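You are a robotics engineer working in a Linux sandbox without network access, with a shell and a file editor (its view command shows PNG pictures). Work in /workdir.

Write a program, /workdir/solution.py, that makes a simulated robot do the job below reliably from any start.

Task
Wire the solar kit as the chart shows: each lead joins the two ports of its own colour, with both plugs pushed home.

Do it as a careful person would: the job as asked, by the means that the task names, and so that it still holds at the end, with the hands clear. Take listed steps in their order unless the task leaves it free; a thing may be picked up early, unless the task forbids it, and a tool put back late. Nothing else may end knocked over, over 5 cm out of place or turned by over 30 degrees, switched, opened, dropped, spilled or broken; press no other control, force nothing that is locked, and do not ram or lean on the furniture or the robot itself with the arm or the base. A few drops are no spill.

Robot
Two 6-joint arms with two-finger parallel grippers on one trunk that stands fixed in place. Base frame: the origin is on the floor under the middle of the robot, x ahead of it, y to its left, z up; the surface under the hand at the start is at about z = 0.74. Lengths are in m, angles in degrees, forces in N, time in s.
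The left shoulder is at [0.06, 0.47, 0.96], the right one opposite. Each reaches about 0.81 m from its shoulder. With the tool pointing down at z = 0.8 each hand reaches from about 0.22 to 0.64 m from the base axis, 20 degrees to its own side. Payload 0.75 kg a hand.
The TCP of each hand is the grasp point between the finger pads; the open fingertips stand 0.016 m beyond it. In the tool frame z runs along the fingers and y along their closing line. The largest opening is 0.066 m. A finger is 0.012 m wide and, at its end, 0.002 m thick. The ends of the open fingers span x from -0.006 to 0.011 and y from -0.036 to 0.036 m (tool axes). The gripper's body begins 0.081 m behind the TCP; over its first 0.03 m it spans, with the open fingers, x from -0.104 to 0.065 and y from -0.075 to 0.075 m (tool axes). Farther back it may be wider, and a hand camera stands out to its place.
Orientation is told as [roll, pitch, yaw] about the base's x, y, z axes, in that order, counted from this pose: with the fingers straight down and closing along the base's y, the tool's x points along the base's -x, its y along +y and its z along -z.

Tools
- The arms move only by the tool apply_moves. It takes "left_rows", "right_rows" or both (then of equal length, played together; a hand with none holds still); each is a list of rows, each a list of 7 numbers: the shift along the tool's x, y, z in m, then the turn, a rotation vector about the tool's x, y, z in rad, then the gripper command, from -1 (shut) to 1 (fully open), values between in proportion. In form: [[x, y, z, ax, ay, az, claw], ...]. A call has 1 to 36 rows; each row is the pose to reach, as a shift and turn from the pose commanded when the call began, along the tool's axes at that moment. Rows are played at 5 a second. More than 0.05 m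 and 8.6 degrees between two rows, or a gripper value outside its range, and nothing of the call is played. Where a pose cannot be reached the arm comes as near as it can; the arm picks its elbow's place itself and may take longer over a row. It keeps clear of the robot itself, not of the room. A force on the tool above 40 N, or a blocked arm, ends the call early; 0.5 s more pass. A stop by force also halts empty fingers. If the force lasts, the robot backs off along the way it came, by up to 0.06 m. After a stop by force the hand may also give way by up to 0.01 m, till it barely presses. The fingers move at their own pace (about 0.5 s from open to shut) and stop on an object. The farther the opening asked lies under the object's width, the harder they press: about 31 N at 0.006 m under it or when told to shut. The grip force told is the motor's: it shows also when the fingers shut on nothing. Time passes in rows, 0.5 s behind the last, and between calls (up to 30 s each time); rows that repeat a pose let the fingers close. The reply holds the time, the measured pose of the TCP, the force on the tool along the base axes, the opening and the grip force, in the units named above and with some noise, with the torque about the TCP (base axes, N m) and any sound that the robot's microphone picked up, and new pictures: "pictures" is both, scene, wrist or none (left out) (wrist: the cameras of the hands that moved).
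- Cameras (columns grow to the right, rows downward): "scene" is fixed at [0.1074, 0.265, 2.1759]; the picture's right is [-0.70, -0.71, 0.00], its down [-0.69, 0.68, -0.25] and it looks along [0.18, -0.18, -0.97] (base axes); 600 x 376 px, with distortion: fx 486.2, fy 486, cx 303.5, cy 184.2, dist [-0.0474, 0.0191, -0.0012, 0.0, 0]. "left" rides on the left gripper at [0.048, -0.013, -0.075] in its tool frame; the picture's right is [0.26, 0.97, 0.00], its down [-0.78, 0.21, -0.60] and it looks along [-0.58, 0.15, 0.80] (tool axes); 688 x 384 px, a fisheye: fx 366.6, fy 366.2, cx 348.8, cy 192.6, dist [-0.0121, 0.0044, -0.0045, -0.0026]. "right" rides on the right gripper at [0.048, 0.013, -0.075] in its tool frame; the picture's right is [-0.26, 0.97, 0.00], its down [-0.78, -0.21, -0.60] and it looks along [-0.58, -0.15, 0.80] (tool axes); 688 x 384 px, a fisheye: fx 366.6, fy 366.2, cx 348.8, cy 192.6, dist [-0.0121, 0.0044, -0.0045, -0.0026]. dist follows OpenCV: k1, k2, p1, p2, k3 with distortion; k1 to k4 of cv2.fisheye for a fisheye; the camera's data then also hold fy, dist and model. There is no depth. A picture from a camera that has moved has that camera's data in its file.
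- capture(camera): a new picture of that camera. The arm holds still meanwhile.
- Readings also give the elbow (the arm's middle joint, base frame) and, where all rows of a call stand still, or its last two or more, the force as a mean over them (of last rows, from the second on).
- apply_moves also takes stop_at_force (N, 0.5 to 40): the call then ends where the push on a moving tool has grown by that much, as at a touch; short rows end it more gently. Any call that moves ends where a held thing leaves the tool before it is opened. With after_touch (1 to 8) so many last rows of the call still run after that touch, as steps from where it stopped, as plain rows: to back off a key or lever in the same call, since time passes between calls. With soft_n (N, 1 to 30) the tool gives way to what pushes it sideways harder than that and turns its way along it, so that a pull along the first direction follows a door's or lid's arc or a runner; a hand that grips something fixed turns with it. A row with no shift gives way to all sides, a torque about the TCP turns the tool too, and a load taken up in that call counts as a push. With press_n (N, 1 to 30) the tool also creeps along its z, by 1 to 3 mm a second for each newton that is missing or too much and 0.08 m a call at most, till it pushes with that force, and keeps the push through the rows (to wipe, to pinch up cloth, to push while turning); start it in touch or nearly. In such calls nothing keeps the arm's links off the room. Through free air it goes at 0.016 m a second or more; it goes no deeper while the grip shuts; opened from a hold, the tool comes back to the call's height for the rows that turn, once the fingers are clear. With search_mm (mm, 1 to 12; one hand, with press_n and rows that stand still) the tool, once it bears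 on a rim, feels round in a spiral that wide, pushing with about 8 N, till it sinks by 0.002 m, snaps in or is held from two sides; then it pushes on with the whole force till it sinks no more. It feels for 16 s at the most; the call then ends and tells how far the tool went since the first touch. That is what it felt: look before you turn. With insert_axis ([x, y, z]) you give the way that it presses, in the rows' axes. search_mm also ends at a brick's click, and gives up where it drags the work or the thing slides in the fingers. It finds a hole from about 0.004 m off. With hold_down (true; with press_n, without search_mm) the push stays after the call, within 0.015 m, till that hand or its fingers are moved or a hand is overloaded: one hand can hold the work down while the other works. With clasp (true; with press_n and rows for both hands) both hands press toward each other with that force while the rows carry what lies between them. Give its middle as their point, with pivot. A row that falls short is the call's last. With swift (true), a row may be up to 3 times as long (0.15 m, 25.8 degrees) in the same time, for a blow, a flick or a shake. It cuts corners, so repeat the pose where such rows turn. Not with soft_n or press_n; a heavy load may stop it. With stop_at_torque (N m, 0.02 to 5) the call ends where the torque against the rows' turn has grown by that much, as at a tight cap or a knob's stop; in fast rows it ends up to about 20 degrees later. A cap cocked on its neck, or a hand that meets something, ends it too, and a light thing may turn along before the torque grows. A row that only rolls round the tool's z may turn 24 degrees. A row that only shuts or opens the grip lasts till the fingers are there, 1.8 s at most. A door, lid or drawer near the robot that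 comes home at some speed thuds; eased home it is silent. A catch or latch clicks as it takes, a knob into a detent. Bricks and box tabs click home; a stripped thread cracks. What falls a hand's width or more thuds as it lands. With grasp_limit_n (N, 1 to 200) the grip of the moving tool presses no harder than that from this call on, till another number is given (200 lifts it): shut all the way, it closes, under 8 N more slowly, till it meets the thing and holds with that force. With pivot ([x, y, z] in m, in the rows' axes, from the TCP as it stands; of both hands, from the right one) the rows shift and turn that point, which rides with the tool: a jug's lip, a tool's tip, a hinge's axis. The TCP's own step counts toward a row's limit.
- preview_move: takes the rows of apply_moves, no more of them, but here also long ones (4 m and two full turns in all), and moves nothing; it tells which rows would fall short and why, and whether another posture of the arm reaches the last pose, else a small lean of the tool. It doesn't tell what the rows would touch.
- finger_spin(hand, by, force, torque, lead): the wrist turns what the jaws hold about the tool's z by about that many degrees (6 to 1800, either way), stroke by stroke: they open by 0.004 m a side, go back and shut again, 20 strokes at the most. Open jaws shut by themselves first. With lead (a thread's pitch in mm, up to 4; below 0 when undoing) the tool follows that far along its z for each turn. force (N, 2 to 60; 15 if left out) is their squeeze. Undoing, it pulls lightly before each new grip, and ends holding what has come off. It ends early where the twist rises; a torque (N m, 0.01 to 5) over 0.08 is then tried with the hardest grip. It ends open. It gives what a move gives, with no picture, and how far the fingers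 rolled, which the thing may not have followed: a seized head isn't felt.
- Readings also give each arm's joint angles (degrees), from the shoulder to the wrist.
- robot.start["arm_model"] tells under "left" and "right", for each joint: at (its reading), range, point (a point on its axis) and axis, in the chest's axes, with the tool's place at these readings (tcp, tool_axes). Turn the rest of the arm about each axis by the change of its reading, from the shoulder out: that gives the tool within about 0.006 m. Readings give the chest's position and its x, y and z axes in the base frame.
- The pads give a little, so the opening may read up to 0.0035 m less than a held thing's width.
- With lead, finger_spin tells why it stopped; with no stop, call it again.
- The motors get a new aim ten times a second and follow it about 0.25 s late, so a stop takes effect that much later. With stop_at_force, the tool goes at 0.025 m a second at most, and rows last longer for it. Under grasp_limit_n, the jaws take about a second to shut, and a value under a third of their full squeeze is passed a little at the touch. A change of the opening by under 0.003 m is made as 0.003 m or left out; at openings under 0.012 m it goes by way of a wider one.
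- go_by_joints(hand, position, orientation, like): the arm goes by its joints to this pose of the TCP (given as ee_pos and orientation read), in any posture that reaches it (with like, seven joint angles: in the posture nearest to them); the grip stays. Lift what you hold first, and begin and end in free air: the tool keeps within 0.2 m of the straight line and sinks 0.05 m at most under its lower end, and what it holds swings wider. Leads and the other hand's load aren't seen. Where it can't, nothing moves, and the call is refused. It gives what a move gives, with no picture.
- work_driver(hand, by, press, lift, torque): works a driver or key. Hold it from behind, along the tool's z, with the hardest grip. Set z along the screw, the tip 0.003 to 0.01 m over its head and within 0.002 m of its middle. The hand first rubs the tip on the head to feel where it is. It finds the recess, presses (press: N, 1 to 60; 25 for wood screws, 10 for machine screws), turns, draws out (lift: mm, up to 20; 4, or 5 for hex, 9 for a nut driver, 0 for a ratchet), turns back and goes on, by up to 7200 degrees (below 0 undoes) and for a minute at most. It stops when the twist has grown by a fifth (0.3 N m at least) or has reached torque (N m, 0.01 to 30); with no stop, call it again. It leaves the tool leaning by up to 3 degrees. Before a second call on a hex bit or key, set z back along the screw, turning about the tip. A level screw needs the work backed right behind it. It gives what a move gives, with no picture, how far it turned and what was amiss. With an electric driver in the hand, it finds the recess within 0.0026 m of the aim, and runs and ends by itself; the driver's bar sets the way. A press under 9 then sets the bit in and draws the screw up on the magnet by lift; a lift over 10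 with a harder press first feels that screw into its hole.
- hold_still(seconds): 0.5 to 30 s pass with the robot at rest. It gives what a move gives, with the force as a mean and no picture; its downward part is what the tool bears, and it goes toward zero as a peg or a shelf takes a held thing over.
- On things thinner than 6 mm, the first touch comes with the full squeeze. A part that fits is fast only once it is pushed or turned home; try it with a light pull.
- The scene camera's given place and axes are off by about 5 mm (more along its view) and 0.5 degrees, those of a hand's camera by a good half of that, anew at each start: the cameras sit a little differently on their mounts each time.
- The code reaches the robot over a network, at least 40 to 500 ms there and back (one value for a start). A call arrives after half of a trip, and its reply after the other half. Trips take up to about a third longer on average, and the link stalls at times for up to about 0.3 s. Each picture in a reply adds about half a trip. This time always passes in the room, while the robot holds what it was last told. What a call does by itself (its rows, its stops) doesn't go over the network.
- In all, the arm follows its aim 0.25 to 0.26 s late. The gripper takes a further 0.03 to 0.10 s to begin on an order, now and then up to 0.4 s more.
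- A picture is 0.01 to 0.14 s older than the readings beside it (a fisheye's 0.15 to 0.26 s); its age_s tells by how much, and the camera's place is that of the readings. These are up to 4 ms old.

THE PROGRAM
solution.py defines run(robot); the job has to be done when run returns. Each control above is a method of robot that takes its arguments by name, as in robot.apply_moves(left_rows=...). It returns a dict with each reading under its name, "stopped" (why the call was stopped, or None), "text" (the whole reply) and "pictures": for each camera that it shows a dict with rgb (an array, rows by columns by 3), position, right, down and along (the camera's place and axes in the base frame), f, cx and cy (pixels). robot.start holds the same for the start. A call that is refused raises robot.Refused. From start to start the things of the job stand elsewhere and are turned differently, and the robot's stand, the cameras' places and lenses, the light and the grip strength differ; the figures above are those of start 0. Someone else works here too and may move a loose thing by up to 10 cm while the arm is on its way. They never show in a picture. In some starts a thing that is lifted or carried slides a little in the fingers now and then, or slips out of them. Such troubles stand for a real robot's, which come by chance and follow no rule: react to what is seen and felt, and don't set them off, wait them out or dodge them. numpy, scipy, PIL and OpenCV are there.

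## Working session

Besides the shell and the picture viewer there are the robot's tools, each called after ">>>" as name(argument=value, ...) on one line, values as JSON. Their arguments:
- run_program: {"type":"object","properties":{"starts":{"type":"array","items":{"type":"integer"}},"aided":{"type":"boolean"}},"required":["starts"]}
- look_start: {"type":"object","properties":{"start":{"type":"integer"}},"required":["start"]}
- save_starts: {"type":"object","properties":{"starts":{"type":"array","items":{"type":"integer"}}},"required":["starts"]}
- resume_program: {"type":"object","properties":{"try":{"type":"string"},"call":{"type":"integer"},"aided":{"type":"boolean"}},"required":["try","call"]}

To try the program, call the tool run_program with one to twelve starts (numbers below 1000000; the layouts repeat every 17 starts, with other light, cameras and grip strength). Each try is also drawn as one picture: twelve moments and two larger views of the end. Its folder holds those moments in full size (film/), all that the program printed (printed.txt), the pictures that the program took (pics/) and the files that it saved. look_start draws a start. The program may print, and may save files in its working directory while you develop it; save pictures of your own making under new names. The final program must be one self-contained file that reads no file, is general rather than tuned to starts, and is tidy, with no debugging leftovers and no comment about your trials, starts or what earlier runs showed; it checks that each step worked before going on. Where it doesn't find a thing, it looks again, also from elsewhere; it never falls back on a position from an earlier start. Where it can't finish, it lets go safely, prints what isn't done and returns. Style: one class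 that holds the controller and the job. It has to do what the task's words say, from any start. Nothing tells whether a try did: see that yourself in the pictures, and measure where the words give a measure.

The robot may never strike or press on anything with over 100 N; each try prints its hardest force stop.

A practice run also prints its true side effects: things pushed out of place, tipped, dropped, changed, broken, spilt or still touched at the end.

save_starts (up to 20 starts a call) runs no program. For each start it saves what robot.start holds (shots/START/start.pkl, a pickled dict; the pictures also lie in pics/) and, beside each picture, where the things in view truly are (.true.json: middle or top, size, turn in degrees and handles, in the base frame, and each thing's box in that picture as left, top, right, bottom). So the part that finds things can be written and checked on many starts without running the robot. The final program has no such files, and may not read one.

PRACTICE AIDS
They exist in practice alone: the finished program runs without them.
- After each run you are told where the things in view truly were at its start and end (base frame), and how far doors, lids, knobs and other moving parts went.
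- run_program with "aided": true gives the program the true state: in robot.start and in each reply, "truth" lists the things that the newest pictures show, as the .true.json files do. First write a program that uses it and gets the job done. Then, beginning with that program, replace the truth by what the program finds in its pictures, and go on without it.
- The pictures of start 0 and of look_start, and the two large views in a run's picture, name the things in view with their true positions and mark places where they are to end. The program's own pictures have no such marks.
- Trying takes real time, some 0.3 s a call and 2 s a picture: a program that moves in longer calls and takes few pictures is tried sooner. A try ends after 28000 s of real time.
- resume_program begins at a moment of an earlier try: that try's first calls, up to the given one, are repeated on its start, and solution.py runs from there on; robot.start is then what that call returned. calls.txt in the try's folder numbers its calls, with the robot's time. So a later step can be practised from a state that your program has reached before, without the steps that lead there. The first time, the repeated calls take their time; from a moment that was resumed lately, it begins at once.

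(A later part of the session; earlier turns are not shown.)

```bash
cd /workdir && cat src/b_zjob.py
```

```text
    def survey_kit(self):
        """Look at the ports from many sides, which calibrates both arms, till all are known."""
        routes = {"left": STATIONS, "right": STATIONS[:1] + STATIONS[:0:-1]}
        for aside in (0.0, 0.025, -0.015):
            for stations in zip(*routes.values()):
                self.move({hand: [hand_pose((x, SIDE[hand] * (y + aside), z), lean,
                                            SIDE[hand] * yaw, SIDE[hand] * roll)]
                           for hand, (x, y, z, lean, yaw, roll) in zip(HANDS, stations)}, rest=2)
                for hand in HANDS:
                    self.look(hand, at_ports=True)
            sure = [port for colour in COLOURS for port in self.ports_of(colour) if port.seen > 1]
            if len(sure) == 2 * len(COLOURS):
                break
        if len(sure) < len(COLOURS):
            raise Trouble("the kit's ports were not found")
        self.plan_lanes(np.median([port.along for port in sure]))

    def plan_lanes(self, median):
        """Give each lead a lane on the table, in the order of the ports from the middle out."""
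        pairs = [sorted(self.ports_of(colour), key=lambda port: abs(port.along - median))
                 for colour in COLOURS if len(self.ports_of(colour)) == 2]
        self.middle = np.median([inner.along for inner, _ in pairs] or [median])
        taken = []
        for _, outer in sorted(pairs, key=lambda pair: abs(pair[1].along - self.middle)):
            side = np.sign(outer.along - self.middle)
            out = FIRST_LANE + LANE_WIDTH * taken.count(side)
            self.lanes[outer.colour] = self.middle + side * out
            self.whereabouts[outer.colour] = self.lane_place(self.lanes[outer.colour])[:3, 3]
            taken.append(side)

    def lane_place(self, along):
        """Where the plugs lie in a lane."""
        return self.face @ frame((-LANE_DEPTH, along, CORD_LYING - self.face[2, 3]))

    def ports_of(self, colour):
        """The two ports of a colour, from left to right."""
        ports = sorted((port for port in self.ports if port.colour == colour),
                       key=lambda port: -port.seen)
        return sorted(ports[:2], key=lambda port: -port.along)

    def home(self, port, roll=None):
        """The pose of a plug that is pushed home in a port."""
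        return self.face @ turned(port.roll if roll is None else roll, at=(-BODY[0], port.along, 0))

    def seated(self, colour):
        return [self.home(port) for port in self.ports_of(colour) if port.grip]

    # ------------------------------------------------------------ getting about

    def aloft(self, hand, pose):
        """The pose above this one in which a hand is clear of the table and the kit."""
        back, height = (0.09, CARRY_HEIGHT) if hand in self.held else (0.06, TRAVEL_HEIGHT)
        return nudged(pose, (min(self.face[0, 3] - back - pose[0, 3], 0), 0,
                             max(height - pose[2, 3], 0)))

    def make_room(self, hand, goals):
        other = HANDS[hand == "left"]
        if min(SIDE[hand] * (goal[1, 3] - self.goal[other][1, 3]) for goal in goals) < 0.38:
            self.park(other)

    def travel(self, hand, *goals):
        """Up, across and down to the goals, with the other hand out of the way."""
        self.make_room(hand, goals)
        self.lag[hand] = np.zeros(6)
        start = self.pose(hand)
        route = [shifted(start, z=-0.04)] if start[2, 3] < TABLE + 0.04 else []
        route += [self.aloft(hand, pose) for pose in (route[0] if route else start, goals[0])]
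        self.stroke(hand, *self.reachable(hand, route), *goals,
                    pace=0.027 if hand in self.held else 0.042)

    def approach(self, hand, grasp, opening):
        """Take the open fingers to a little short of a grasp."""
        self.opening[hand] = opening
        self.travel(hand, *self.reachable(hand, [shifted(grasp, z=-0.09)]), shifted(grasp, z=-0.05))
        self.settle(hand)

    def park(self, hand):
        self.travel(hand, hand_pose((0.35, SIDE[hand] * 0.5, 0.92), 0))

    # ------------------------------------------------------------ finding leads and plugs

    def sweep(self):
        """Look over the whole table with both hands, and trace the leads on it."""
        self.opening = dict.fromkeys(HANDS, FULL_OPENING)
        self.lag = {hand: np.zeros(6) for hand in HANDS}
        self.move({hand: self.reachable(hand, [raised(self.aloft(hand, self.goal[hand]), 0.02)])
                   for hand in HANDS}, pace=0.042)
        views = []
        for y in SWEEP[::1 if sum(goal[1, 3] for goal in self.goal.values()) > 0 else -1]:
            self.move({hand: [hand_pose((0.35, y + 0.33 * side, 1.04), -15, -90 * side)]
                       for hand, side in SIDE.items()}, pace=0.042, rest=2)
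            views += [self.look(hand) for hand in HANDS]
        self.trace(views)

    def trace(self, views):
        places = table_places(np.zeros(2), 1.0, self.face[0, 3] - 0.004)
        labels = fused_labels(views, places)
        self.litter, self.leads = places[labels >= 0], {}
        for colour in self.lanes:
            anchors = [shifted(home, -BODY[0] - SLEEVE_LENGTH)[:3, 3] for home in self.seated(colour)]
            lead = len(anchors) < 2 and trace_lead(colour, places, labels, (anchors + [None])[0])
            if lead:
                self.leads[colour] = lead
                self.whereabouts[colour] = lead.points[lead.along < 0.01].mean(0)

    def scan(self, colour, slant):
        """Look down on where a lead's loose plugs last were, and tell those that are seen."""
        place, options = self.whereabouts[colour], []
        for hand, yaw, back in product(HANDS, (0, -20, 20, -40, 40), (0.07, 0.10, 0.04)):
            pose = shifted(hand_pose((*place[:2], LYING), 0, yaw), back, -SIDE[hand] * 0.02, -0.17)
            pose[0, 3] = np.clip(pose[0, 3], 0.26, self.face[0, 3] - 0.1)
            cost = abs(yaw - slant) / 100 + 8 * abs(back - 0.07) - SIDE[hand] * place[1]
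            options.append((self.margin(hand, pose) < 3, cost, hand, pose))
        *_, hand, pose = min(options, key=lambda option: option[:2])
        self.opening[hand] = FULL_OPENING
        self.travel(hand, pose)
        plugs = find_plugs(self.look(hand), colour, self.face[0, 3], self.seated(colour))
        if plugs:
            self.whereabouts[colour] = np.mean([plug.pose[:3, 3] for plug in plugs], 0)
        return plugs

    def find(self, colour):
        """The loose plugs of a lead; where one is missing, it is sought from elsewhere."""
        wanted, found = 2 - len(self.seated(colour)), []
        for slant in (0, -30, 30):
            place, plugs = self.whereabouts[colour], self.scan(colour, slant)
            if np.linalg.norm(self.whereabouts[colour] - place) > 0.06:
                plugs = self.scan(colour, slant) or plugs
            found += [plug for plug in plugs
                      if all(distance(plug.pose, other.pose) > 0.012 for other in found)]
            if len(found) >= wanted:
                break
            if not found and slant == 0:
                self.sweep()
        return sorted(found, key=lambda plug: -plug.score)[:wanted]

    # ------------------------------------------------------------ laying leads out

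    def cord_grips(self, lead, whole):
        """The best ways to grip a cord: in its middle to move the whole lead, else near a plug."""
        wanted = min(lead.along.max(), HALF_LEAD if whole else 0.08)
        near = np.flatnonzero(np.abs(lead.along - wanted) < 0.04)
        near = near[::1 + len(near) // 50]
        spots = cord_poses(lead.points, lead.points[near])
        costs = (300 if whole else 100) * np.abs(lead.along[near] - wanted)
        costs += 0.25 * covered(spots, self.litter, 0.012, 0.012, 0.017)
        costs += 15 * covered(spots, self.bad_spots, 0.015, 0.015, 0.015)
        ways = np.array(list(product((-45, -30, -15, 0, 15, 30, 45), (0, -20, 20),
                                     (0, -12, 12, -24, 24))))
        costs = costs[:, None] - costs.min() + np.abs(ways) @ (0.1, 0.12, 0.2)
        for hand, yaw in product(HANDS, (-90, 90)):
            turns = [turned(yaw=180 * (abs(heading(spot) - yaw) > 90)) for spot in spots]
            grasps = (spots @ turns)[:, None] @ [cord_hold(*way) for way in ways]
            margin = self.margin_along(hand, shifted(grasps, z=-0.05), grasps)
            worth = np.where(margin > 2, np.minimum(margin, 10) - costs, -np.inf)
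            index, way = np.unravel_index(worth.argmax(), worth.shape)
            along, spot = lead.along[near[index]], spots[index]
            offsets = lead.points - spot[:3, 3]
            ahead = whole | (lead.along < along) & (np.linalg.norm(offsets, axis=1) < 0.03)
            course = np.angle(offsets[ahead].sum(0) @ (1, 1j, 0), deg=True)
            if worth.max() > -np.inf:
                yield Record(hand=hand, lead=lead, spot=spot, grasp=grasps[index, way],
                             pinch=turned(yaw=course, at=spot[:3, 3]), worth=worth.max(),
                             length=HALF_LEAD + 0.025 if whole else along + 0.035)

    def carries(self, grip, places, costs):
        """Ways to lift a gripped cord and to draw its plugs down onto each of these places.

        The lead turns with the hand, which leans over only as far as its reach demands."""
        def steps(shares):
            return np.array([frame(grip.length * np.array([x, 0, z])) for x, z in shares])

        laying = shifted(places, 0.025 - 0.92 * grip.length)[:, None] @ steps(LAYING)
        pinches = np.hstack([[grip.pinch @ steps(LIFTING)] * len(places), laying])
        if grip.lead.anchor is not None:
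            offsets = pinches[..., :3, 3] - grip.lead.anchor
            taut = (np.linalg.norm(offsets, axis=-1) + grip.length - 0.035 - LEAD_REACH).clip(0)
            pinches[..., :3, 3] -= taut[..., None] * unit(offsets)
            costs = costs + 500 * taut[:, len(LIFTING):].max(1)
        leans = np.array(list(product(range(-60, 61, 12), range(-30, 31, 10))))
        holds = np.array([turned(*lean) for lean in leans]) @ inverse(grip.pinch) @ grip.grasp
        poses = pinches[:, :, None] @ holds
        margin = self.margin(grip.hand, poses)
        worth = np.where(margin > 2, np.minimum(margin, 6) - np.hypot(*leans.T) / 4, -np.inf)
        for options, worths, cost in zip(poses, worth, costs):
            route = options[np.arange(len(options)), worths.argmax(1)]
            swing = np.abs(np.diff(self.posture(grip.hand, [grip.grasp, *route]), axis=0)).max()
            if worths.max(1).min() > -np.inf and swing < np.pi:
                yield Record(grip=grip, route=route,
                             worth=grip.worth + worths.max(1).mean() - cost - 2 * swing)

    def lane_carries(self, lead):
        """Ways to take a whole lead to its lane or, while that cannot be, to a free one."""
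        lane = self.lanes[lead.colour]
        out = FIRST_LANE + LANE_WIDTH * np.arange(4)
        lanes = self.middle + np.r_[-out, 0, out]
        places = np.array([self.lane_place(along) for along in lanes])
        others = self.litter[KDTree(lead.points).query(self.litter)[0] > 0]
        nearer = abs(lead.points[:, 1].mean() - lane) - np.abs(lanes - lane)
        costs = 40 * (np.abs(lanes - lane) > 0.01) - 40 * nearer
        costs += 0.25 * covered(places, others, HALF_LEAD, 0.03, 0.05)
        return [way for grip in self.cord_grips(lead, True)
                for way in self.carries(grip, places, costs)]

    def plug_carries(self, lead, port):
        """Ways to take one plug by its cord to a clear place, from which it can go to the port."""
        now = self.whereabouts[lead.colour]
        yaws = (0, -30, 30, -60, 60)
        places = np.array([turned(yaw=yaw, at=(x, y, CORD_LYING)) for yaw in yaws
                           for x in self.face[0, 3] - np.arange(0.09, 0.24, 0.025)
                           for y in np.arange(-0.55, 0.56, 0.02) if abs(y - now[1]) < 0.3])
        costs = 0.25 * covered(places, self.litter, 0.045, 0.035, 0.03)
        costs += 30 * np.linalg.norm(places[:, :3, 3] - now, axis=1) + 8 * np.abs(places[:, 1, 0])
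        for swing in (-15, 15):
            grips = self.direct_grips(places @ turned(yaw=swing, at=(0, 0, LYING - CORD_LYING)), port)
            costs -= np.max([grip.worth for grip in grips] + [np.full(len(places), -60)], 0) / 2
        if lead.anchor is not None:
            away = np.linalg.norm(places[:, :3, 3] - lead.anchor, axis=1)
            costs += 500 * (away - LEAD_REACH + 0.12).clip(0)
        best = costs.argsort()[:30]
        return [way for grip in self.cord_grips(lead, False)
                for way in self.carries(grip, places[best], costs[best])]

    def carry(self, way):
        """Pinch a cord on the table, lift it till its plugs hang free, and lay it down."""
        grip, hand, colour = way.grip, way.grip.hand, way.grip.lead.colour
        self.bad_spots = np.vstack([self.bad_spots, grip.spot[:3, 3]])
        self.make_room(hand, way.route)
        self.approach(hand, grip.grasp, CORD_OPENING)
        places = table_places(grip.spot[:3, 3], 0.018, self.face[0, 3], 0.001)
        points, seen = places[labels_at(self.look(hand), places) == LABEL[colour]], grip.spot
        if len(points) < 15:
            raise Trouble(f"the {colour} cord is not where it was")
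        for _ in range(3):
            seen, = cord_poses(points, [seen[:3, 3]])
        across = grip.spot[:3, 1]
        grasp = nudged(grip.grasp, across * (across @ (seen - grip.spot)[:3, 3]))
        self.close_in(hand, raised(grasp, -0.002))
        if not 0.001 < self.reading[hand + "_opening"] < 0.005:
            raise Trouble(f"the fingers did not get the {colour} cord alone")
        self.held[hand] = Record(colour=colour, grasp=grasp)
        self.lag[hand] = np.zeros(6)
        lifting, (above, *laying, end) = np.split(way.route, [len(LIFTING)])
        for goals in (lifting, [above]):
            self.stroke(hand, *goals, pace=0.02)
            if self.reading[hand + "_opening"] < 0.001:
                raise Trouble(f"the {colour} cord has slipped out")
        self.move({hand: []}, rest=3)
        self.stroke(hand, *laying)
        self.settle(hand, 0.6)
        self.stroke(hand, end)
        self.let_go(hand)
        self.bad_spots = self.bad_spots[:-1]

    def is_in_lane(self, lead):
        depth, along, _ = carried(inverse(self.lane_place(self.lanes[lead.colour])), lead.points).T
        return np.percentile(np.abs(along), 97) < 0.07 and np.median(depth[lead.along < 0.01]) > -0.08

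    def sort_leads(self):
        """Lay each lead in its lane, so that no cord is later drawn over a loose plug."""
        tries = dict.fromkeys(self.lanes, 0)
        for _ in range(3 * len(self.lanes)):
            self.sweep()
            ways = [way for colour, lead in self.leads.items()
                    if tries[colour] < 5 and not self.is_in_lane(lead)
                    for way in self.lane_carries(lead)]
< truncated lines 268-308 >
...    grips.append(Record(hand=hand, hold=hold, twist=twist,
                                    worth=np.where(margin > 2, worth, -np.inf)))
        return grips

    def shut_in(self, plug):
        """Whether the kit or a seated plug leaves the fingers no room at a lying plug."""
        behind = shifted(plug.pose, -0.02)[:2, 3]
        return carried(inverse(self.face), plug.pose[:3, 3])[0] > -0.018 or any(
            np.linalg.norm(shifted(self.home(port), -0.02)[:2, 3] - behind) < 0.035
            for port in self.ports if port.grip)

    def choose(self, plugs, ports, most_crowding):
        """A plug to take next, its port and its grip; None where no plug can be taken.

        The outer plug goes first only if its cord then keeps clear of the inner one."""
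        side = np.sign(self.lanes[ports[0].colour] - self.middle)
        pairs = list(zip(sorted(plugs, key=lambda plug: side * plug.pose[1, 3]),
                         sorted(ports, key=lambda port: side * port.along)))
        if len(pairs) == 2 and side * (pairs[1][1].along - pairs[0][0].pose[1, 3]) > 0.035:
            pairs.reverse()
        for plug, port in pairs:
            grips = [grip for grip in self.direct_grips(plug.pose, port) if grip.worth > -np.inf]
            if grips and plug.crowding < most_crowding and not self.shut_in(plug):
                return plug, port, max(grips, key=lambda grip: grip.worth)
        return None

    # ------------------------------------------------------------ handling a plug

    def close_in(self, hand, grasp):
        """Bring the open fingers down along their own line, and shut them."""
        for back in (0.026, 0.010, 0):
            self.stroke(hand, shifted(grasp, z=-back))
            self.settle(hand, 0.6)
        self.set_fingers(hand, 0.0)

    def take(self, hand, plug, hold, askew=np.eye(4)):
        """Grip a plug by its sides. Tells whether it sits squarely between the fingers."""
        self.snapped = False
        self.close_in(hand, plug.pose @ askew @ hold)
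        if self.reading[hand + "_opening"] < 0.003:
            raise Trouble(f"the fingers missed the {plug.colour} plug")
        if not 0.0115 < self.reading[hand + "_opening"] < 0.0145:
            self.set_fingers(hand, NARROW_OPENING)
            return False
        found = (inverse(plug.pose) @ self.pose(hand))[:3, 3] * (1, 0, 1)
        self.held[hand] = Record(colour=plug.colour, grasp=self.pose(hand),
                                 hold=hand_pose(found, lean_of(hold)))
        return True

    def pick(self, plug, grip):
        """Look at a lying plug from close by and grip it; one on its edge is gripped aslant."""
        hand = grip.hand
        grasp = turned(yaw=heading(plug.pose) + grip.twist, at=plug.pose[:3, 3]) @ grip.hold
        self.approach(hand, grasp, NARROW_OPENING + 0.0004 * abs(grip.twist))
        seen = best_fit(self.look(hand), plug.colour, plug.pose, DOUBT_LYING,
                        propped(plug.pose, plug.eye), DOUBT_PROPPED)
        if seen.score < 0.5:
            raise Trouble(f"the {plug.colour} plug is not where it was")
        seen.pose = turned(yaw=heading(seen.pose), at=seen.pose[:3, 3])
        seen.pose[2, 3] = max(seen.pose[2, 3], LYING)
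        for tilt in (0, -22, 22):
            askew = turned(tilt, 0, grip.twist, (0, 0, 0.003 * bool(tilt)))
            if not tilt or self.margin(hand, seen.pose @ askew @ grip.hold) > 0:
                if self.take(hand, seen, grip.hold, askew):
                    return
        raise Trouble(f"the {plug.colour} plug does not lie flat and free")

    def held_pose(self, hand):
        return self.pose(hand) @ inverse(self.held[hand].hold)

    def measure_hold(self, hand):
        """Look how the plug sits in the fingers."""
        held = self.held[hand]
        if self.reading[hand + "_opening"] < 0.008:
            raise Trouble(f"the {held.colour} plug has slipped out")
        view = self.look(hand, at_ports=True)
        square = hand_pose(held.hold[:3, 3] * (1, 0, 1), lean_of(held.hold))
        plug = fit_held(view, held.colour, self.pose(hand) @ inverse(square))
        hold = inverse(plug.pose) @ self.pose(hand)
        if not (plug.score > 0.5 and 22 < lean_of(hold) < 55
                and -0.005 < carried(hold, FINGERTIP)[0] < BODY[0]):
            raise Trouble(f"the {held.colour} plug has slipped")
        held.hold = hold

    def let_go(self, hand):
        """Open the fingers and draw them back along their own line."""
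        self.set_fingers(hand, NARROW_OPENING)
        self.held.pop(hand, None)
        away = [shifted(self.pose(hand), z=-0.055), raised(self.pose(hand), 0.04)]
        self.move({hand: self.reachable(hand, away)[:1]}, pace=0.015, rest=1)

    def put_back(self, hand):
        """Take what a hand holds straight off the kit, and down to where it was picked up."""
        pose, grasp = self.pose(hand), self.held[hand].grasp
        self.stroke(hand, nudged(pose, (self.aloft(hand, pose) - pose)[:3, 3] * (1, 0, 0)))
        self.travel(hand, raised(grasp, 0.025))
        self.settle(hand)
        self.stroke(hand, raised(grasp, 0.004))
        self.whereabouts[self.held[hand].colour] = grasp[:3, 3]

    # ------------------------------------------------------------ pushing a plug home

    def pin_at(self, hand, port):
        """How far the held pin is short of home, and how far across the port's axis."""
        x, *across = carried(inverse(self.home(port)) @ self.held_pose(hand), PIN_TIP) - PIN_TIP
        return -x, np.array(across)

    def holding(self, hand, port, short, across=(0, 0)):
        """The tool's pose that holds the plug there."""
        return shifted(self.home(port), -short, *across) @ self.held[hand].hold

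    def press(self, hand, port, short, across, force):
        """Push along the pin, by aiming each soft joint as far on as that force bends it."""
        arm, (ahead, aside) = self.arm[hand], self.face[:3, :2].T
        angles = solve_joints(arm, self.holding(hand, port, short, across))
        lever = levers(arm, angles, carried(self.held_pose(hand), PIN_TIP))
        waist = force * lever[0] @ ahead
        excess = waist - np.clip(waist, -MOST_WAIST_TORQUE, MOST_WAIST_TORQUE)
        load = force * ahead - aside * excess / (lever[0] @ aside)
        return self.move({hand: [tool_at(arm, angles + lever @ load / JOINT_STIFFNESS)]}, 0.008, 1)

    def line_up(self, hand, port, aim):
        """Bring the pin into the port's mouth in ever shorter strokes."""
        for count, (short, share) in enumerate(APPROACH + 2 * APPROACH[-1:], 1):
            self.stroke(hand, self.holding(hand, port, short, aim), pace=0.009)
            self.settle(hand, share)
            short, across = self.pin_at(hand, port)
            if count >= len(APPROACH) and np.linalg.norm(across - aim) < 0.0013:
                break
        if short > 2 * PIN_DEPTH or np.linalg.norm(across - aim) > 0.003:
            raise Trouble(f"something holds the {port.colour} plug back")
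        outward = (SIDE[hand] * 0.0008, 0)
        self.stroke(hand, self.holding(hand, port, PIN_DEPTH - 0.001, aim + outward))

    def push(self, hand, port, aim, patience):
        """Push ever harder till the plug snaps in. A pin on the rim gets only so much force.

        The push tends to tip the plug's rear up, so the hand is held down against that."""
        start, (short, across) = None, self.pin_at(hand, port)
        for force in () if self.snapped else PUSH_FORCES:
            steer = aim + (across - aim) * (0.5, -0.5) - (0, 0.0005)
            free = self.press(hand, port, short - 0.001, steer, force)
            before, (short, across) = short, self.pin_at(hand, port)
            start = short if start is None else start
            on_rim = force >= patience and short > max(PIN_DEPTH - 0.002, start - 0.002)
            bound = before - short < 0.0004 and np.linalg.norm(self.reading[hand + "_force"]) > 34
            if self.snapped or not free or on_rim or bound or across[1] - aim[1] > 0.003:
                break
        self.press(hand, port, short, across, 0)
        return self.snapped

    def draw_out(self, hand, port):
        """Pull the held plug back, ever harder, till its pin is clear of the port."""
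        for force in PULL_FORCES:
            self.press(hand, port, self.pin_at(hand, port)[0] + 0.003, (0, 0), -force)
            if self.reading[hand + "_opening"] < 0.008:
                break
            if self.pin_at(hand, port)[0] > 2 * PIN_DEPTH:
                port.grip, port.home, self.snapped = None, False, False
                return self.stroke(hand, self.holding(hand, port, 0.05), pace=0.015)
        self.leave(hand, port)
        raise Trouble(f"the {port.colour} plug would not come out")

    def insert(self, hand, port):
        """Line the held plug up with the port and push it in; after a miss, try beside it."""
        held, misses = self.held[hand], []
        port.roll, _ = self.roll_for(hand, held.hold, port)
        for patience in (16, 16, 20, 20, 26, 26):
            before = self.holding(hand, port, 0.085)
            self.travel(hand, raised(shifted(before, 0.012), 0.02), raised(before, -0.01))
            self.settle(hand)
            self.measure_hold(hand)
            port.roll, worth = self.roll_for(hand, held.hold, port)
            if worth == -np.inf:
                raise Trouble(f"the {held.colour} plug sits badly in the fingers")
            aim = next_aim(misses)
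            self.line_up(hand, port, aim)
            misses.append(self.pin_at(hand, port)[1])
            if self.push(hand, port, aim, patience) or self.pin_at(hand, port)[0] < PIN_DEPTH / 2:
                return self.leave(hand, port)
            self.draw_out(hand, port)
        raise Trouble(f"the {held.colour} plug did not find its hole")

    def leave(self, hand, port):
        """Let go of a plug in its port, and see that it stays. It may snap in only then."""
        held = self.held[hand]
        port.grip = Record(hand=hand, hold=hand_pose(GRIP_POINT, lean_of(held.hold)),
                           grasp=held.grasp)
        self.let_go(hand)
        port.home = self.snapped
        self.check(port)

    def check(self, port):
        """Look whether a plug is in the port, and how deep; in doubt, look from farther off."""
        hand, home, fits = port.grip.hand, self.home(port), []
        while True:
            view = self.look(hand)
            fits.append(best_fit(view, port.colour, home, DOUBT_SEATED, [shifted(home, -0.005)],
                                 DOUBT_SEATED))
            bare = any(np.linalg.norm(ring.place - carried(home, (BODY[0], 0, 0))) < 0.015
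                       for ring in find_rings(view, self.face))
            if bare or fits[-1].score > 0.5 or len(fits) > 1:
                break
            self.stroke(hand, raised(self.pose(hand), 0.04))
        plug = max(fits, key=lambda fit: fit.score)
        if bare or plug.score < 0.33:
            self.whereabouts[port.colour] = shifted(home, -0.04)[:3, 3]
            port.grip, port.home = None, False
            raise Trouble(f"a {port.colour} plug has come out")
        short = -(inverse(home) @ plug.pose)[0, 3]
        port.home &= short < 0.003 or plug.score < 0.5
        return Record(colour=port.colour, pose=shifted(home, -np.clip(short, 0, PIN_DEPTH)))

    def inspect(self, port):
        """Go to a seated plug and look at it."""
        self.approach(port.grip.hand, shifted(self.home(port) @ port.grip.hold, z=-0.005),
                      NARROW_OPENING)
        return self.check(port)

    def push_again(self, port):
        """A plug that is gripped askew binds in its port; a new grip frees it."""
        hand = port.grip.hand
        if not self.take(hand, self.inspect(port), port.grip.hold):
            self.let_go(hand)
            raise Trouble(f"a cord is in the way of the {port.colour} plug")
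        self.held[hand].grasp = port.grip.grasp
        if self.push(hand, port, np.zeros(2), 20):
            return self.leave(hand, port)
        self.draw_out(hand, port)
        self.insert(hand, port)

    # ------------------------------------------------------------ the job

    def advance(self, colour, setbacks):
        """Push one plug of a lead home or, where none can be taken, lay the lead better."""
        ports = [port for port in self.ports_of(colour) if not port.home]
        for port in ports:
            if port.grip:
                return self.push_again(port)
        plugs = self.find(colour) if setbacks % 4 != 3 else []
        choice = self.choose(plugs, ports, 0.2 + 0.15 * setbacks)
        if not choice or len(plugs) < len(ports) and not setbacks:
            return self.rearrange(ports[0], whole=len(ports) == 2 and setbacks % 3 != 1)
        plug, port, grip = choice
        self.pick(plug, grip)
        for mate in plugs:
            if mate is not plug:
                self.whereabouts[colour] = mate.pose[:3, 3]
        self.insert(grip.hand, port)

    def attempt(self, step, *arguments):
        """Do a step; if it goes wrong, set down what the hands hold and open them."""
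        try:
            step(*arguments)
        except Trouble as trouble:
            print(trouble)
            for hand in HANDS:
                with suppress(Trouble):
                    if hand in self.held and self.reading[hand + "_opening"] > 0.001:
                        self.put_back(hand)
                with suppress(Trouble):
                    if self.opening[hand] < CORD_OPENING:
                        self.let_go(hand)
            self.held.clear()

    def plugs_home(self, colour):
        return sum(port.home for port in self.ports_of(colour))

    def wire(self, colour):
        setbacks = 0
        for _ in range(10):
            before = self.plugs_home(colour)
            if before == 2:
                break
            self.attempt(self.advance, colour, setbacks)
            setbacks = 0 if self.plugs_home(colour) > before else setbacks + 1

    def wire_all(self):
        """Wire the leads from the middle out, look at every plug again, and mend what is amiss."""
        for _ in range(3):
            for colour in self.lanes:
                self.wire(colour)
            for port in sorted(self.ports, key=lambda port: port.along):
                if port.grip:
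                    self.attempt(self.inspect, port)
            if all(self.plugs_home(colour) == 2 for colour in self.lanes):
                break

    def run(self):
        self.attempt(self.survey_kit)
        if self.lanes:
            self.attempt(self.sort_leads)
            self.wire_all()
            for hand in HANDS:
                self.attempt(self.park, hand)
        left = [colour for colour in COLOURS if self.plugs_home(colour) < 2]
        print("Not wired: " + ", ".join(left) if left else "All leads are wired.")


def run(robot):
    SolarKitWiring(robot).run()
```

```bash
cd /workdir && sed -n 262,312p src/b_zjob.py; cat src/b_robot.py
```

```text
        tries = dict.fromkeys(self.lanes, 0)
        for _ in range(3 * len(self.lanes)):
            self.sweep()
            ways = [way for colour, lead in self.leads.items()
                    if tries[colour] < 5 and not self.is_in_lane(lead)
                    for way in self.lane_carries(lead)]
            if not ways:
                break
            way = max(ways, key=lambda way: way.worth - 8 * tries[way.grip.lead.colour])
            tries[way.grip.lead.colour] += 1
            self.attempt(self.carry, way)

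    def rearrange(self, port, whole):
        """Lay a lead, or one plug of it, so that a hand can take that plug to the port."""
        self.sweep()
        lead = self.leads.get(port.colour)
        if not lead:
            raise Trouble(f"the {port.colour} lead was not found")
        ways = self.lane_carries(lead) if whole else self.plug_carries(lead, port)
        if not ways:
            raise Trouble(f"no hand can take the {port.colour} cord")
        self.carry(max(ways, key=lambda way: way.worth))
        self.sweep()

    # ------------------------------------------------------------ planning a plug's way

    def roll_for(self, hand, hold, port):
        """The roll about the pin that suits the arm best at a port, and its worth."""
        rolls = np.arange(-30, 31, 10)
        homes = np.array([self.home(port, roll) for roll in rolls])
        margin = self.margin_along(hand, shifted(homes, -0.085) @ hold, homes @ hold)
        pushing = joint_margin(self.arm[hand], self.posture(hand, shifted(homes, 0.015) @ hold))
        margin = np.minimum(margin, pushing)
        worth = np.where(margin > 3, np.minimum(margin, 12) - 0.15 * np.abs(rolls), -np.inf)
        return rolls[worth.argmax()], worth.max()

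    def direct_grips(self, poses, port):
        """Grips that take plugs at these poses into the port. A plug gripped askew lines up."""
        grips = []
        for hand, lean in product(HANDS, LEANS):
            hold = hand_pose(GRIP_POINT, lean)
            _, onward = self.roll_for(hand, hand_pose(GRIP_POINT, lean - 2), port)
            for twist in (0, -9, 9) if onward > -np.inf else ():
                grasp = poses @ turned(yaw=twist) @ hold
                margin = self.margin_along(hand, shifted(grasp, z=-0.05), grasp)
                worth = onward + np.minimum(margin, 10) - 0.15 * abs(lean - 44) - 0.4 * abs(twist)
                grips.append(Record(hand=hand, hold=hold, twist=twist,
                                    worth=np.where(margin > 2, worth, -np.inf)))
        return grips

    def shut_in(self, plug):


class SolarKitWiring:
    """Controller for both arms, and the job."""

    def __init__(self, robot):
        self.robot = robot
        self.reading = robot.start
        chest = np.array(robot.start["chest position"])
        self.arm = {hand: read_arm(robot.start["arm_model"][hand], chest) for hand in HANDS}
        self.errors = {hand: np.zeros(len(ERROR_SPREAD)) for hand in HANDS}
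        self.aim = {hand: self.read_pose(hand) for hand in HANDS}
        self.goal = dict(self.aim)
        self.lag = {hand: np.zeros(6) for hand in HANDS}
        self.opening = {hand: FULL_OPENING for hand in HANDS}
        self.face = np.eye(4)
        self.middle = 0.0
        self.ports = []
        self.sightings = []
        self.lanes = {}
        self.leads = {}
        self.litter = np.zeros((0, 3))
        self.whereabouts = {}
        self.bad_spots = np.zeros((0, 3))
        self.held = {}
        self.snapped = False

    # ------------------------------------------------------------ where the hands are

    def joints(self, hand):
        return np.radians(self.reading[hand + "_joint angles"])[JOINTS]

    def read_pose(self, hand):
        angles, place = self.reading[hand + "_orientation"], self.reading[hand + "_ee_pos"]
        return turned(*angles, at=place) @ FINGERS_DOWN

    def correction(self, hand, angles, errors=None):
        """The motion from a hand's pose as the motors read it to its true pose."""
        arm, errors = self.arm[hand], self.errors[hand] if errors is None else errors
        true = mounting(arm, errors) @ links(arm, angles + errors[:6])[-1]
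        return true @ np.linalg.inv(links(arm, angles)[-1])

    def pose(self, hand):
        return self.correction(hand, self.joints(hand)) @ self.read_pose(hand)

    def posture(self, hand, poses):
        """Joint readings for a true tool pose, or a stack of them."""
        arm, errors = self.arm[hand], self.errors[hand]
        return solve_joints(arm, inverse(mounting(arm, errors)) @ poses) - errors[:6]

    def margin(self, hand, poses):
        """Degrees that the joints have to spare at these poses; below zero where one is barred."""
        corners = np.einsum("...ij,kj->...ki", poses, GRIPPER_CORNERS)[..., :3]
        depth, along, _ = np.moveaxis(carried(inverse(self.face), corners), -1, 0)
        tall = np.abs(along - self.middle) > CONTROLLER_HALF_WIDTH
        floor = np.select([tall & (depth > 0.014), tall & (depth > -0.002), depth > -0.004,
                           corners[..., 0] < STAND_FRONT], OBSTACLE_TOPS, TABLE + 0.02)
        margin = joint_margin(self.arm[hand], self.posture(hand, poses))
        return np.where((corners[..., 2] > floor).all(-1), margin, -180)

    def margin_along(self, hand, first, last):
        """The same for straight strokes, on which the wrist must not swing round."""
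        swing = np.abs(self.posture(hand, first) - self.posture(hand, last)).max(-1)
        margin = np.minimum(self.margin(hand, first), self.margin(hand, last))
        return np.where(swing < 1.0, margin, -180)

    def reachable(self, hand, poses):
        return [pose for pose in poses if not np.isnan(self.posture(hand, pose)).any()]

    # ------------------------------------------------------------ moving

    def path(self, hand, goals, pace):
        """Commands through the goals: straight where the joints allow, turning by the joints."""
        arm, pose = self.arm[hand], self.aim[hand]
        angles = solve_joints(arm, pose)
        if not np.abs(angles - self.joints(hand)).max() < 0.5:
            angles = self.joints(hand)
        commands = []
        for goal in goals:
            end = self.posture(hand, goal)
            if np.isnan(end).any():
                raise Trouble(f"the {hand} hand cannot reach {np.round(goal[:3, 3], 3)}")
            target = nudged(inverse(self.correction(hand, end)) @ goal, self.lag[hand])
            first, last = gap(pose, tool_at(arm, angles)), gap(target, tool_at(arm, end))

            def poses(count, straight):
                shares = np.linspace(0, 1, count + 1)
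                stack = np.array([nudged(tool_at(arm, angles + share * (end - angles)),
                                         first + share * (last - first)) for share in shares])
                if straight:
                    stack[:, :3, 3] = np.linspace(pose[:3, 3], target[:3, 3], count + 1)
                return stack

            straight = joint_margin(arm, solve_joints(arm, poses(20, True)[2:-2])).min() > 0
            fine = poses(20, straight)
            steps = 20 * np.array([gap(*pair) for pair in zip(fine[1:], fine)])
            shift, turn = np.linalg.norm(steps.reshape(-1, 2, 3), axis=2).max(0)
            count = int(1 + max(shift / pace, turn / 0.135, np.abs(end - angles).max() / 0.16))
            commands += list(poses(count, straight)[1:])
            pose, angles = target, end
        return commands

    def play(self, commands, **options):
        """One call of apply_moves. Tells whether all of its rows were played."""
        rows = {}
        for hand, poses in commands.items():
            claw = float(np.clip(2 * self.opening[hand] / FULL_OPENING - 1, -1, 1))
            steps = [gap(inverse(self.aim[hand]) @ pose, np.eye(4)) for pose in poses]
            rows[hand + "_rows"] = [step.tolist() + [claw] for step in steps]
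        try:
            self.reading = self.robot.apply_moves(**rows, **options)
        except self.robot.Refused as refusal:
            raise Trouble(f"a move was refused: {refusal}") from None
        for sound in re.findall(r"\b(snap|pop)\b", self.reading["text"]):
            self.snapped = sound == "snap"
        whole = not self.reading["stopped"] and "out of reach" not in self.reading["text"]
        for hand in HANDS:
            if not whole:
                self.aim[hand] = self.read_pose(hand)
            elif hand in commands:
                self.aim[hand] = commands[hand][-1]
        return whole

    def move(self, goals, pace=0.035, rest=0, **options):
        """Take the hands through their lists of true poses. Tells whether they got through."""
        commands = {hand: self.path(hand, poses, pace) or [self.aim[hand]]
                    for hand, poses in goals.items()}
        count = max(map(len, commands.values())) + rest
        for hand, poses in commands.items():
            poses += poses[-1:] * (count - len(poses))
            self.goal[hand] = goals[hand][-1] if goals[hand] else self.goal[hand]
        for first in range(0, count, 36):
            if not self.play({hand: poses[first:first + 36] for hand, poses in commands.items()},
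                             **options):
                return False
        return True

    def settle(self, hand, share=1.0):
        """Learn how far the arm rests from its goal, so that the next move makes up for it."""
        miss = gap(self.goal[hand], self.pose(hand))
        self.lag[hand] = np.clip(self.lag[hand] + share * miss, -MOST_LAG, MOST_LAG)

    def stroke(self, hand, *goals, pace=0.012):
        if not self.move({hand: list(goals)}, pace, rest=1):
            raise Trouble(f"the {hand} hand was stopped on its way")

    def set_fingers(self, hand, opening):
        self.opening[hand] = opening
        self.move({hand: []}, rest=2)

    # ------------------------------------------------------------ looking and calibrating

    def look(self, hand, at_ports=False):
        """A new picture of a hand's camera; one of the ports also refines the calibration."""
        view = self.take_in(hand, self.robot.capture(camera=hand)["pictures"][hand])
        if at_ports and self.note_rings(view):
            self.calibrate()
            view.pose = self.camera(hand, view.joints, view.read, self.errors[hand])
        return view

    def take_in(self, hand, picture):
        read = np.eye(4)
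        axes = np.array([picture["right"], picture["down"], picture["along"]]).T
        read[:3, :3], read[:3, 3] = Rotation.from_matrix(axes).as_matrix(), picture["position"]
        view = Record(hand=hand, rgb=np.asarray(picture["rgb"], np.float32), read=read,
                      joints=self.joints(hand), lens=np.r_[np.flip(picture["dist"]), 1.0],
                      focal=np.array([picture["f"], picture["fy"]]),
                      middle=np.array([picture["cx"], picture["cy"]]))
        view.smooth, view.likeness = cv2.GaussianBlur(view.rgb, (0, 0), 0.7), {}
        view.labels = lead_pixels(view.smooth)
        view.pose = self.camera(hand, view.joints, read, self.errors[hand])
        return view

    def camera(self, hand, angles, read, errors):
        return self.correction(hand, angles, errors) @ read @ frame(errors[6:9], errors[9:12])

    def note_rings(self, view):
        """Match the rings in a picture with the ports, adding ports not seen before."""
        count = len(self.sightings)
        for ring in find_rings(view, self.face):
            depth, along, height = carried(inverse(self.face), ring.place)
            known = len(self.sightings) > 20
            if abs(ring.place[2] - TABLE - PORT_HEIGHT) > 0.035 or ring.place[0] > 0.7 or (
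                    known and np.hypot(depth, height) > 0.025):
                continue
            colour = colour_name(ring.rgb)
            same = [port for port in self.ports
                    if port.colour == colour and abs(port.along - along) < 0.06]
            if not same:
                same = [Record(colour=colour, along=along, index=len(self.ports), seen=0,
                               roll=0, grip=None, home=False)]
                self.ports += same
            same[0].seen += 1
            self.sightings.append(Record(
                hand=view.hand, joints=view.joints, read=view.read, port=same[0].index,
                colour=colour, rgb=ring.rgb, ray=ring.ray @ view.pose[:3, :3],
                range=np.linalg.norm(ring.place - view.pose[:3, 3])))
        return len(self.sightings) > count

    def calibrate(self):
        """Fit the errors of arms and cameras, and the row of ports, to all sightings of rings."""
        count, stacks = 2 * len(ERROR_SPREAD), {}
        for hand in HANDS:
            seen = [vars(s) for s in self.sightings if s.hand == hand]
            if seen:
                stacks[hand] = Record(**{key: np.array([s[key] for s in seen]) for key in seen[0]})

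        def unpack(values):
            errors, (x, yaw), along = np.split(values, [count, count + 2])
            face = frame((x, 0, TABLE + PORT_HEIGHT), (0, 0, yaw))
            return dict(zip(HANDS, errors.reshape(2, -1))), face, along

        def misfit(values):
            errors, face, along = unpack(values)
            parts = [[face[1, 0] / 0.2], *(errors[hand] / ERROR_SPREAD for hand in HANDS)]
            for hand, seen in stacks.items():
                eyes = self.camera(hand, seen.joints, seen.read, errors[hand])
                offset = face[:3, 3] + np.outer(along[seen.port], face[:3, 1]) - eyes[:, :3, 3]
                local = np.einsum("nij,ni->nj", eyes[:, :3, :3], offset)
                miss = np.r_[(unit(local) - seen.ray).ravel() / 0.002,
                             (np.linalg.norm(local, axis=1) / seen.range - 1) / 0.03]
                parts.append(miss / (1 + (miss / 2.8) ** 2) ** 0.25)
            return np.concatenate(parts)

        start = np.r_[self.errors["left"], self.errors["right"], self.face[0, 3] or 0.55,
                      np.radians(heading(self.face)), [port.along for port in self.ports]]
        self.errors, self.face, along = unpack(
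            least_squares(misfit, start, x_scale=0.01, max_nfev=15).x)
        for port, place in zip(self.ports, along):
            port.along = place
```

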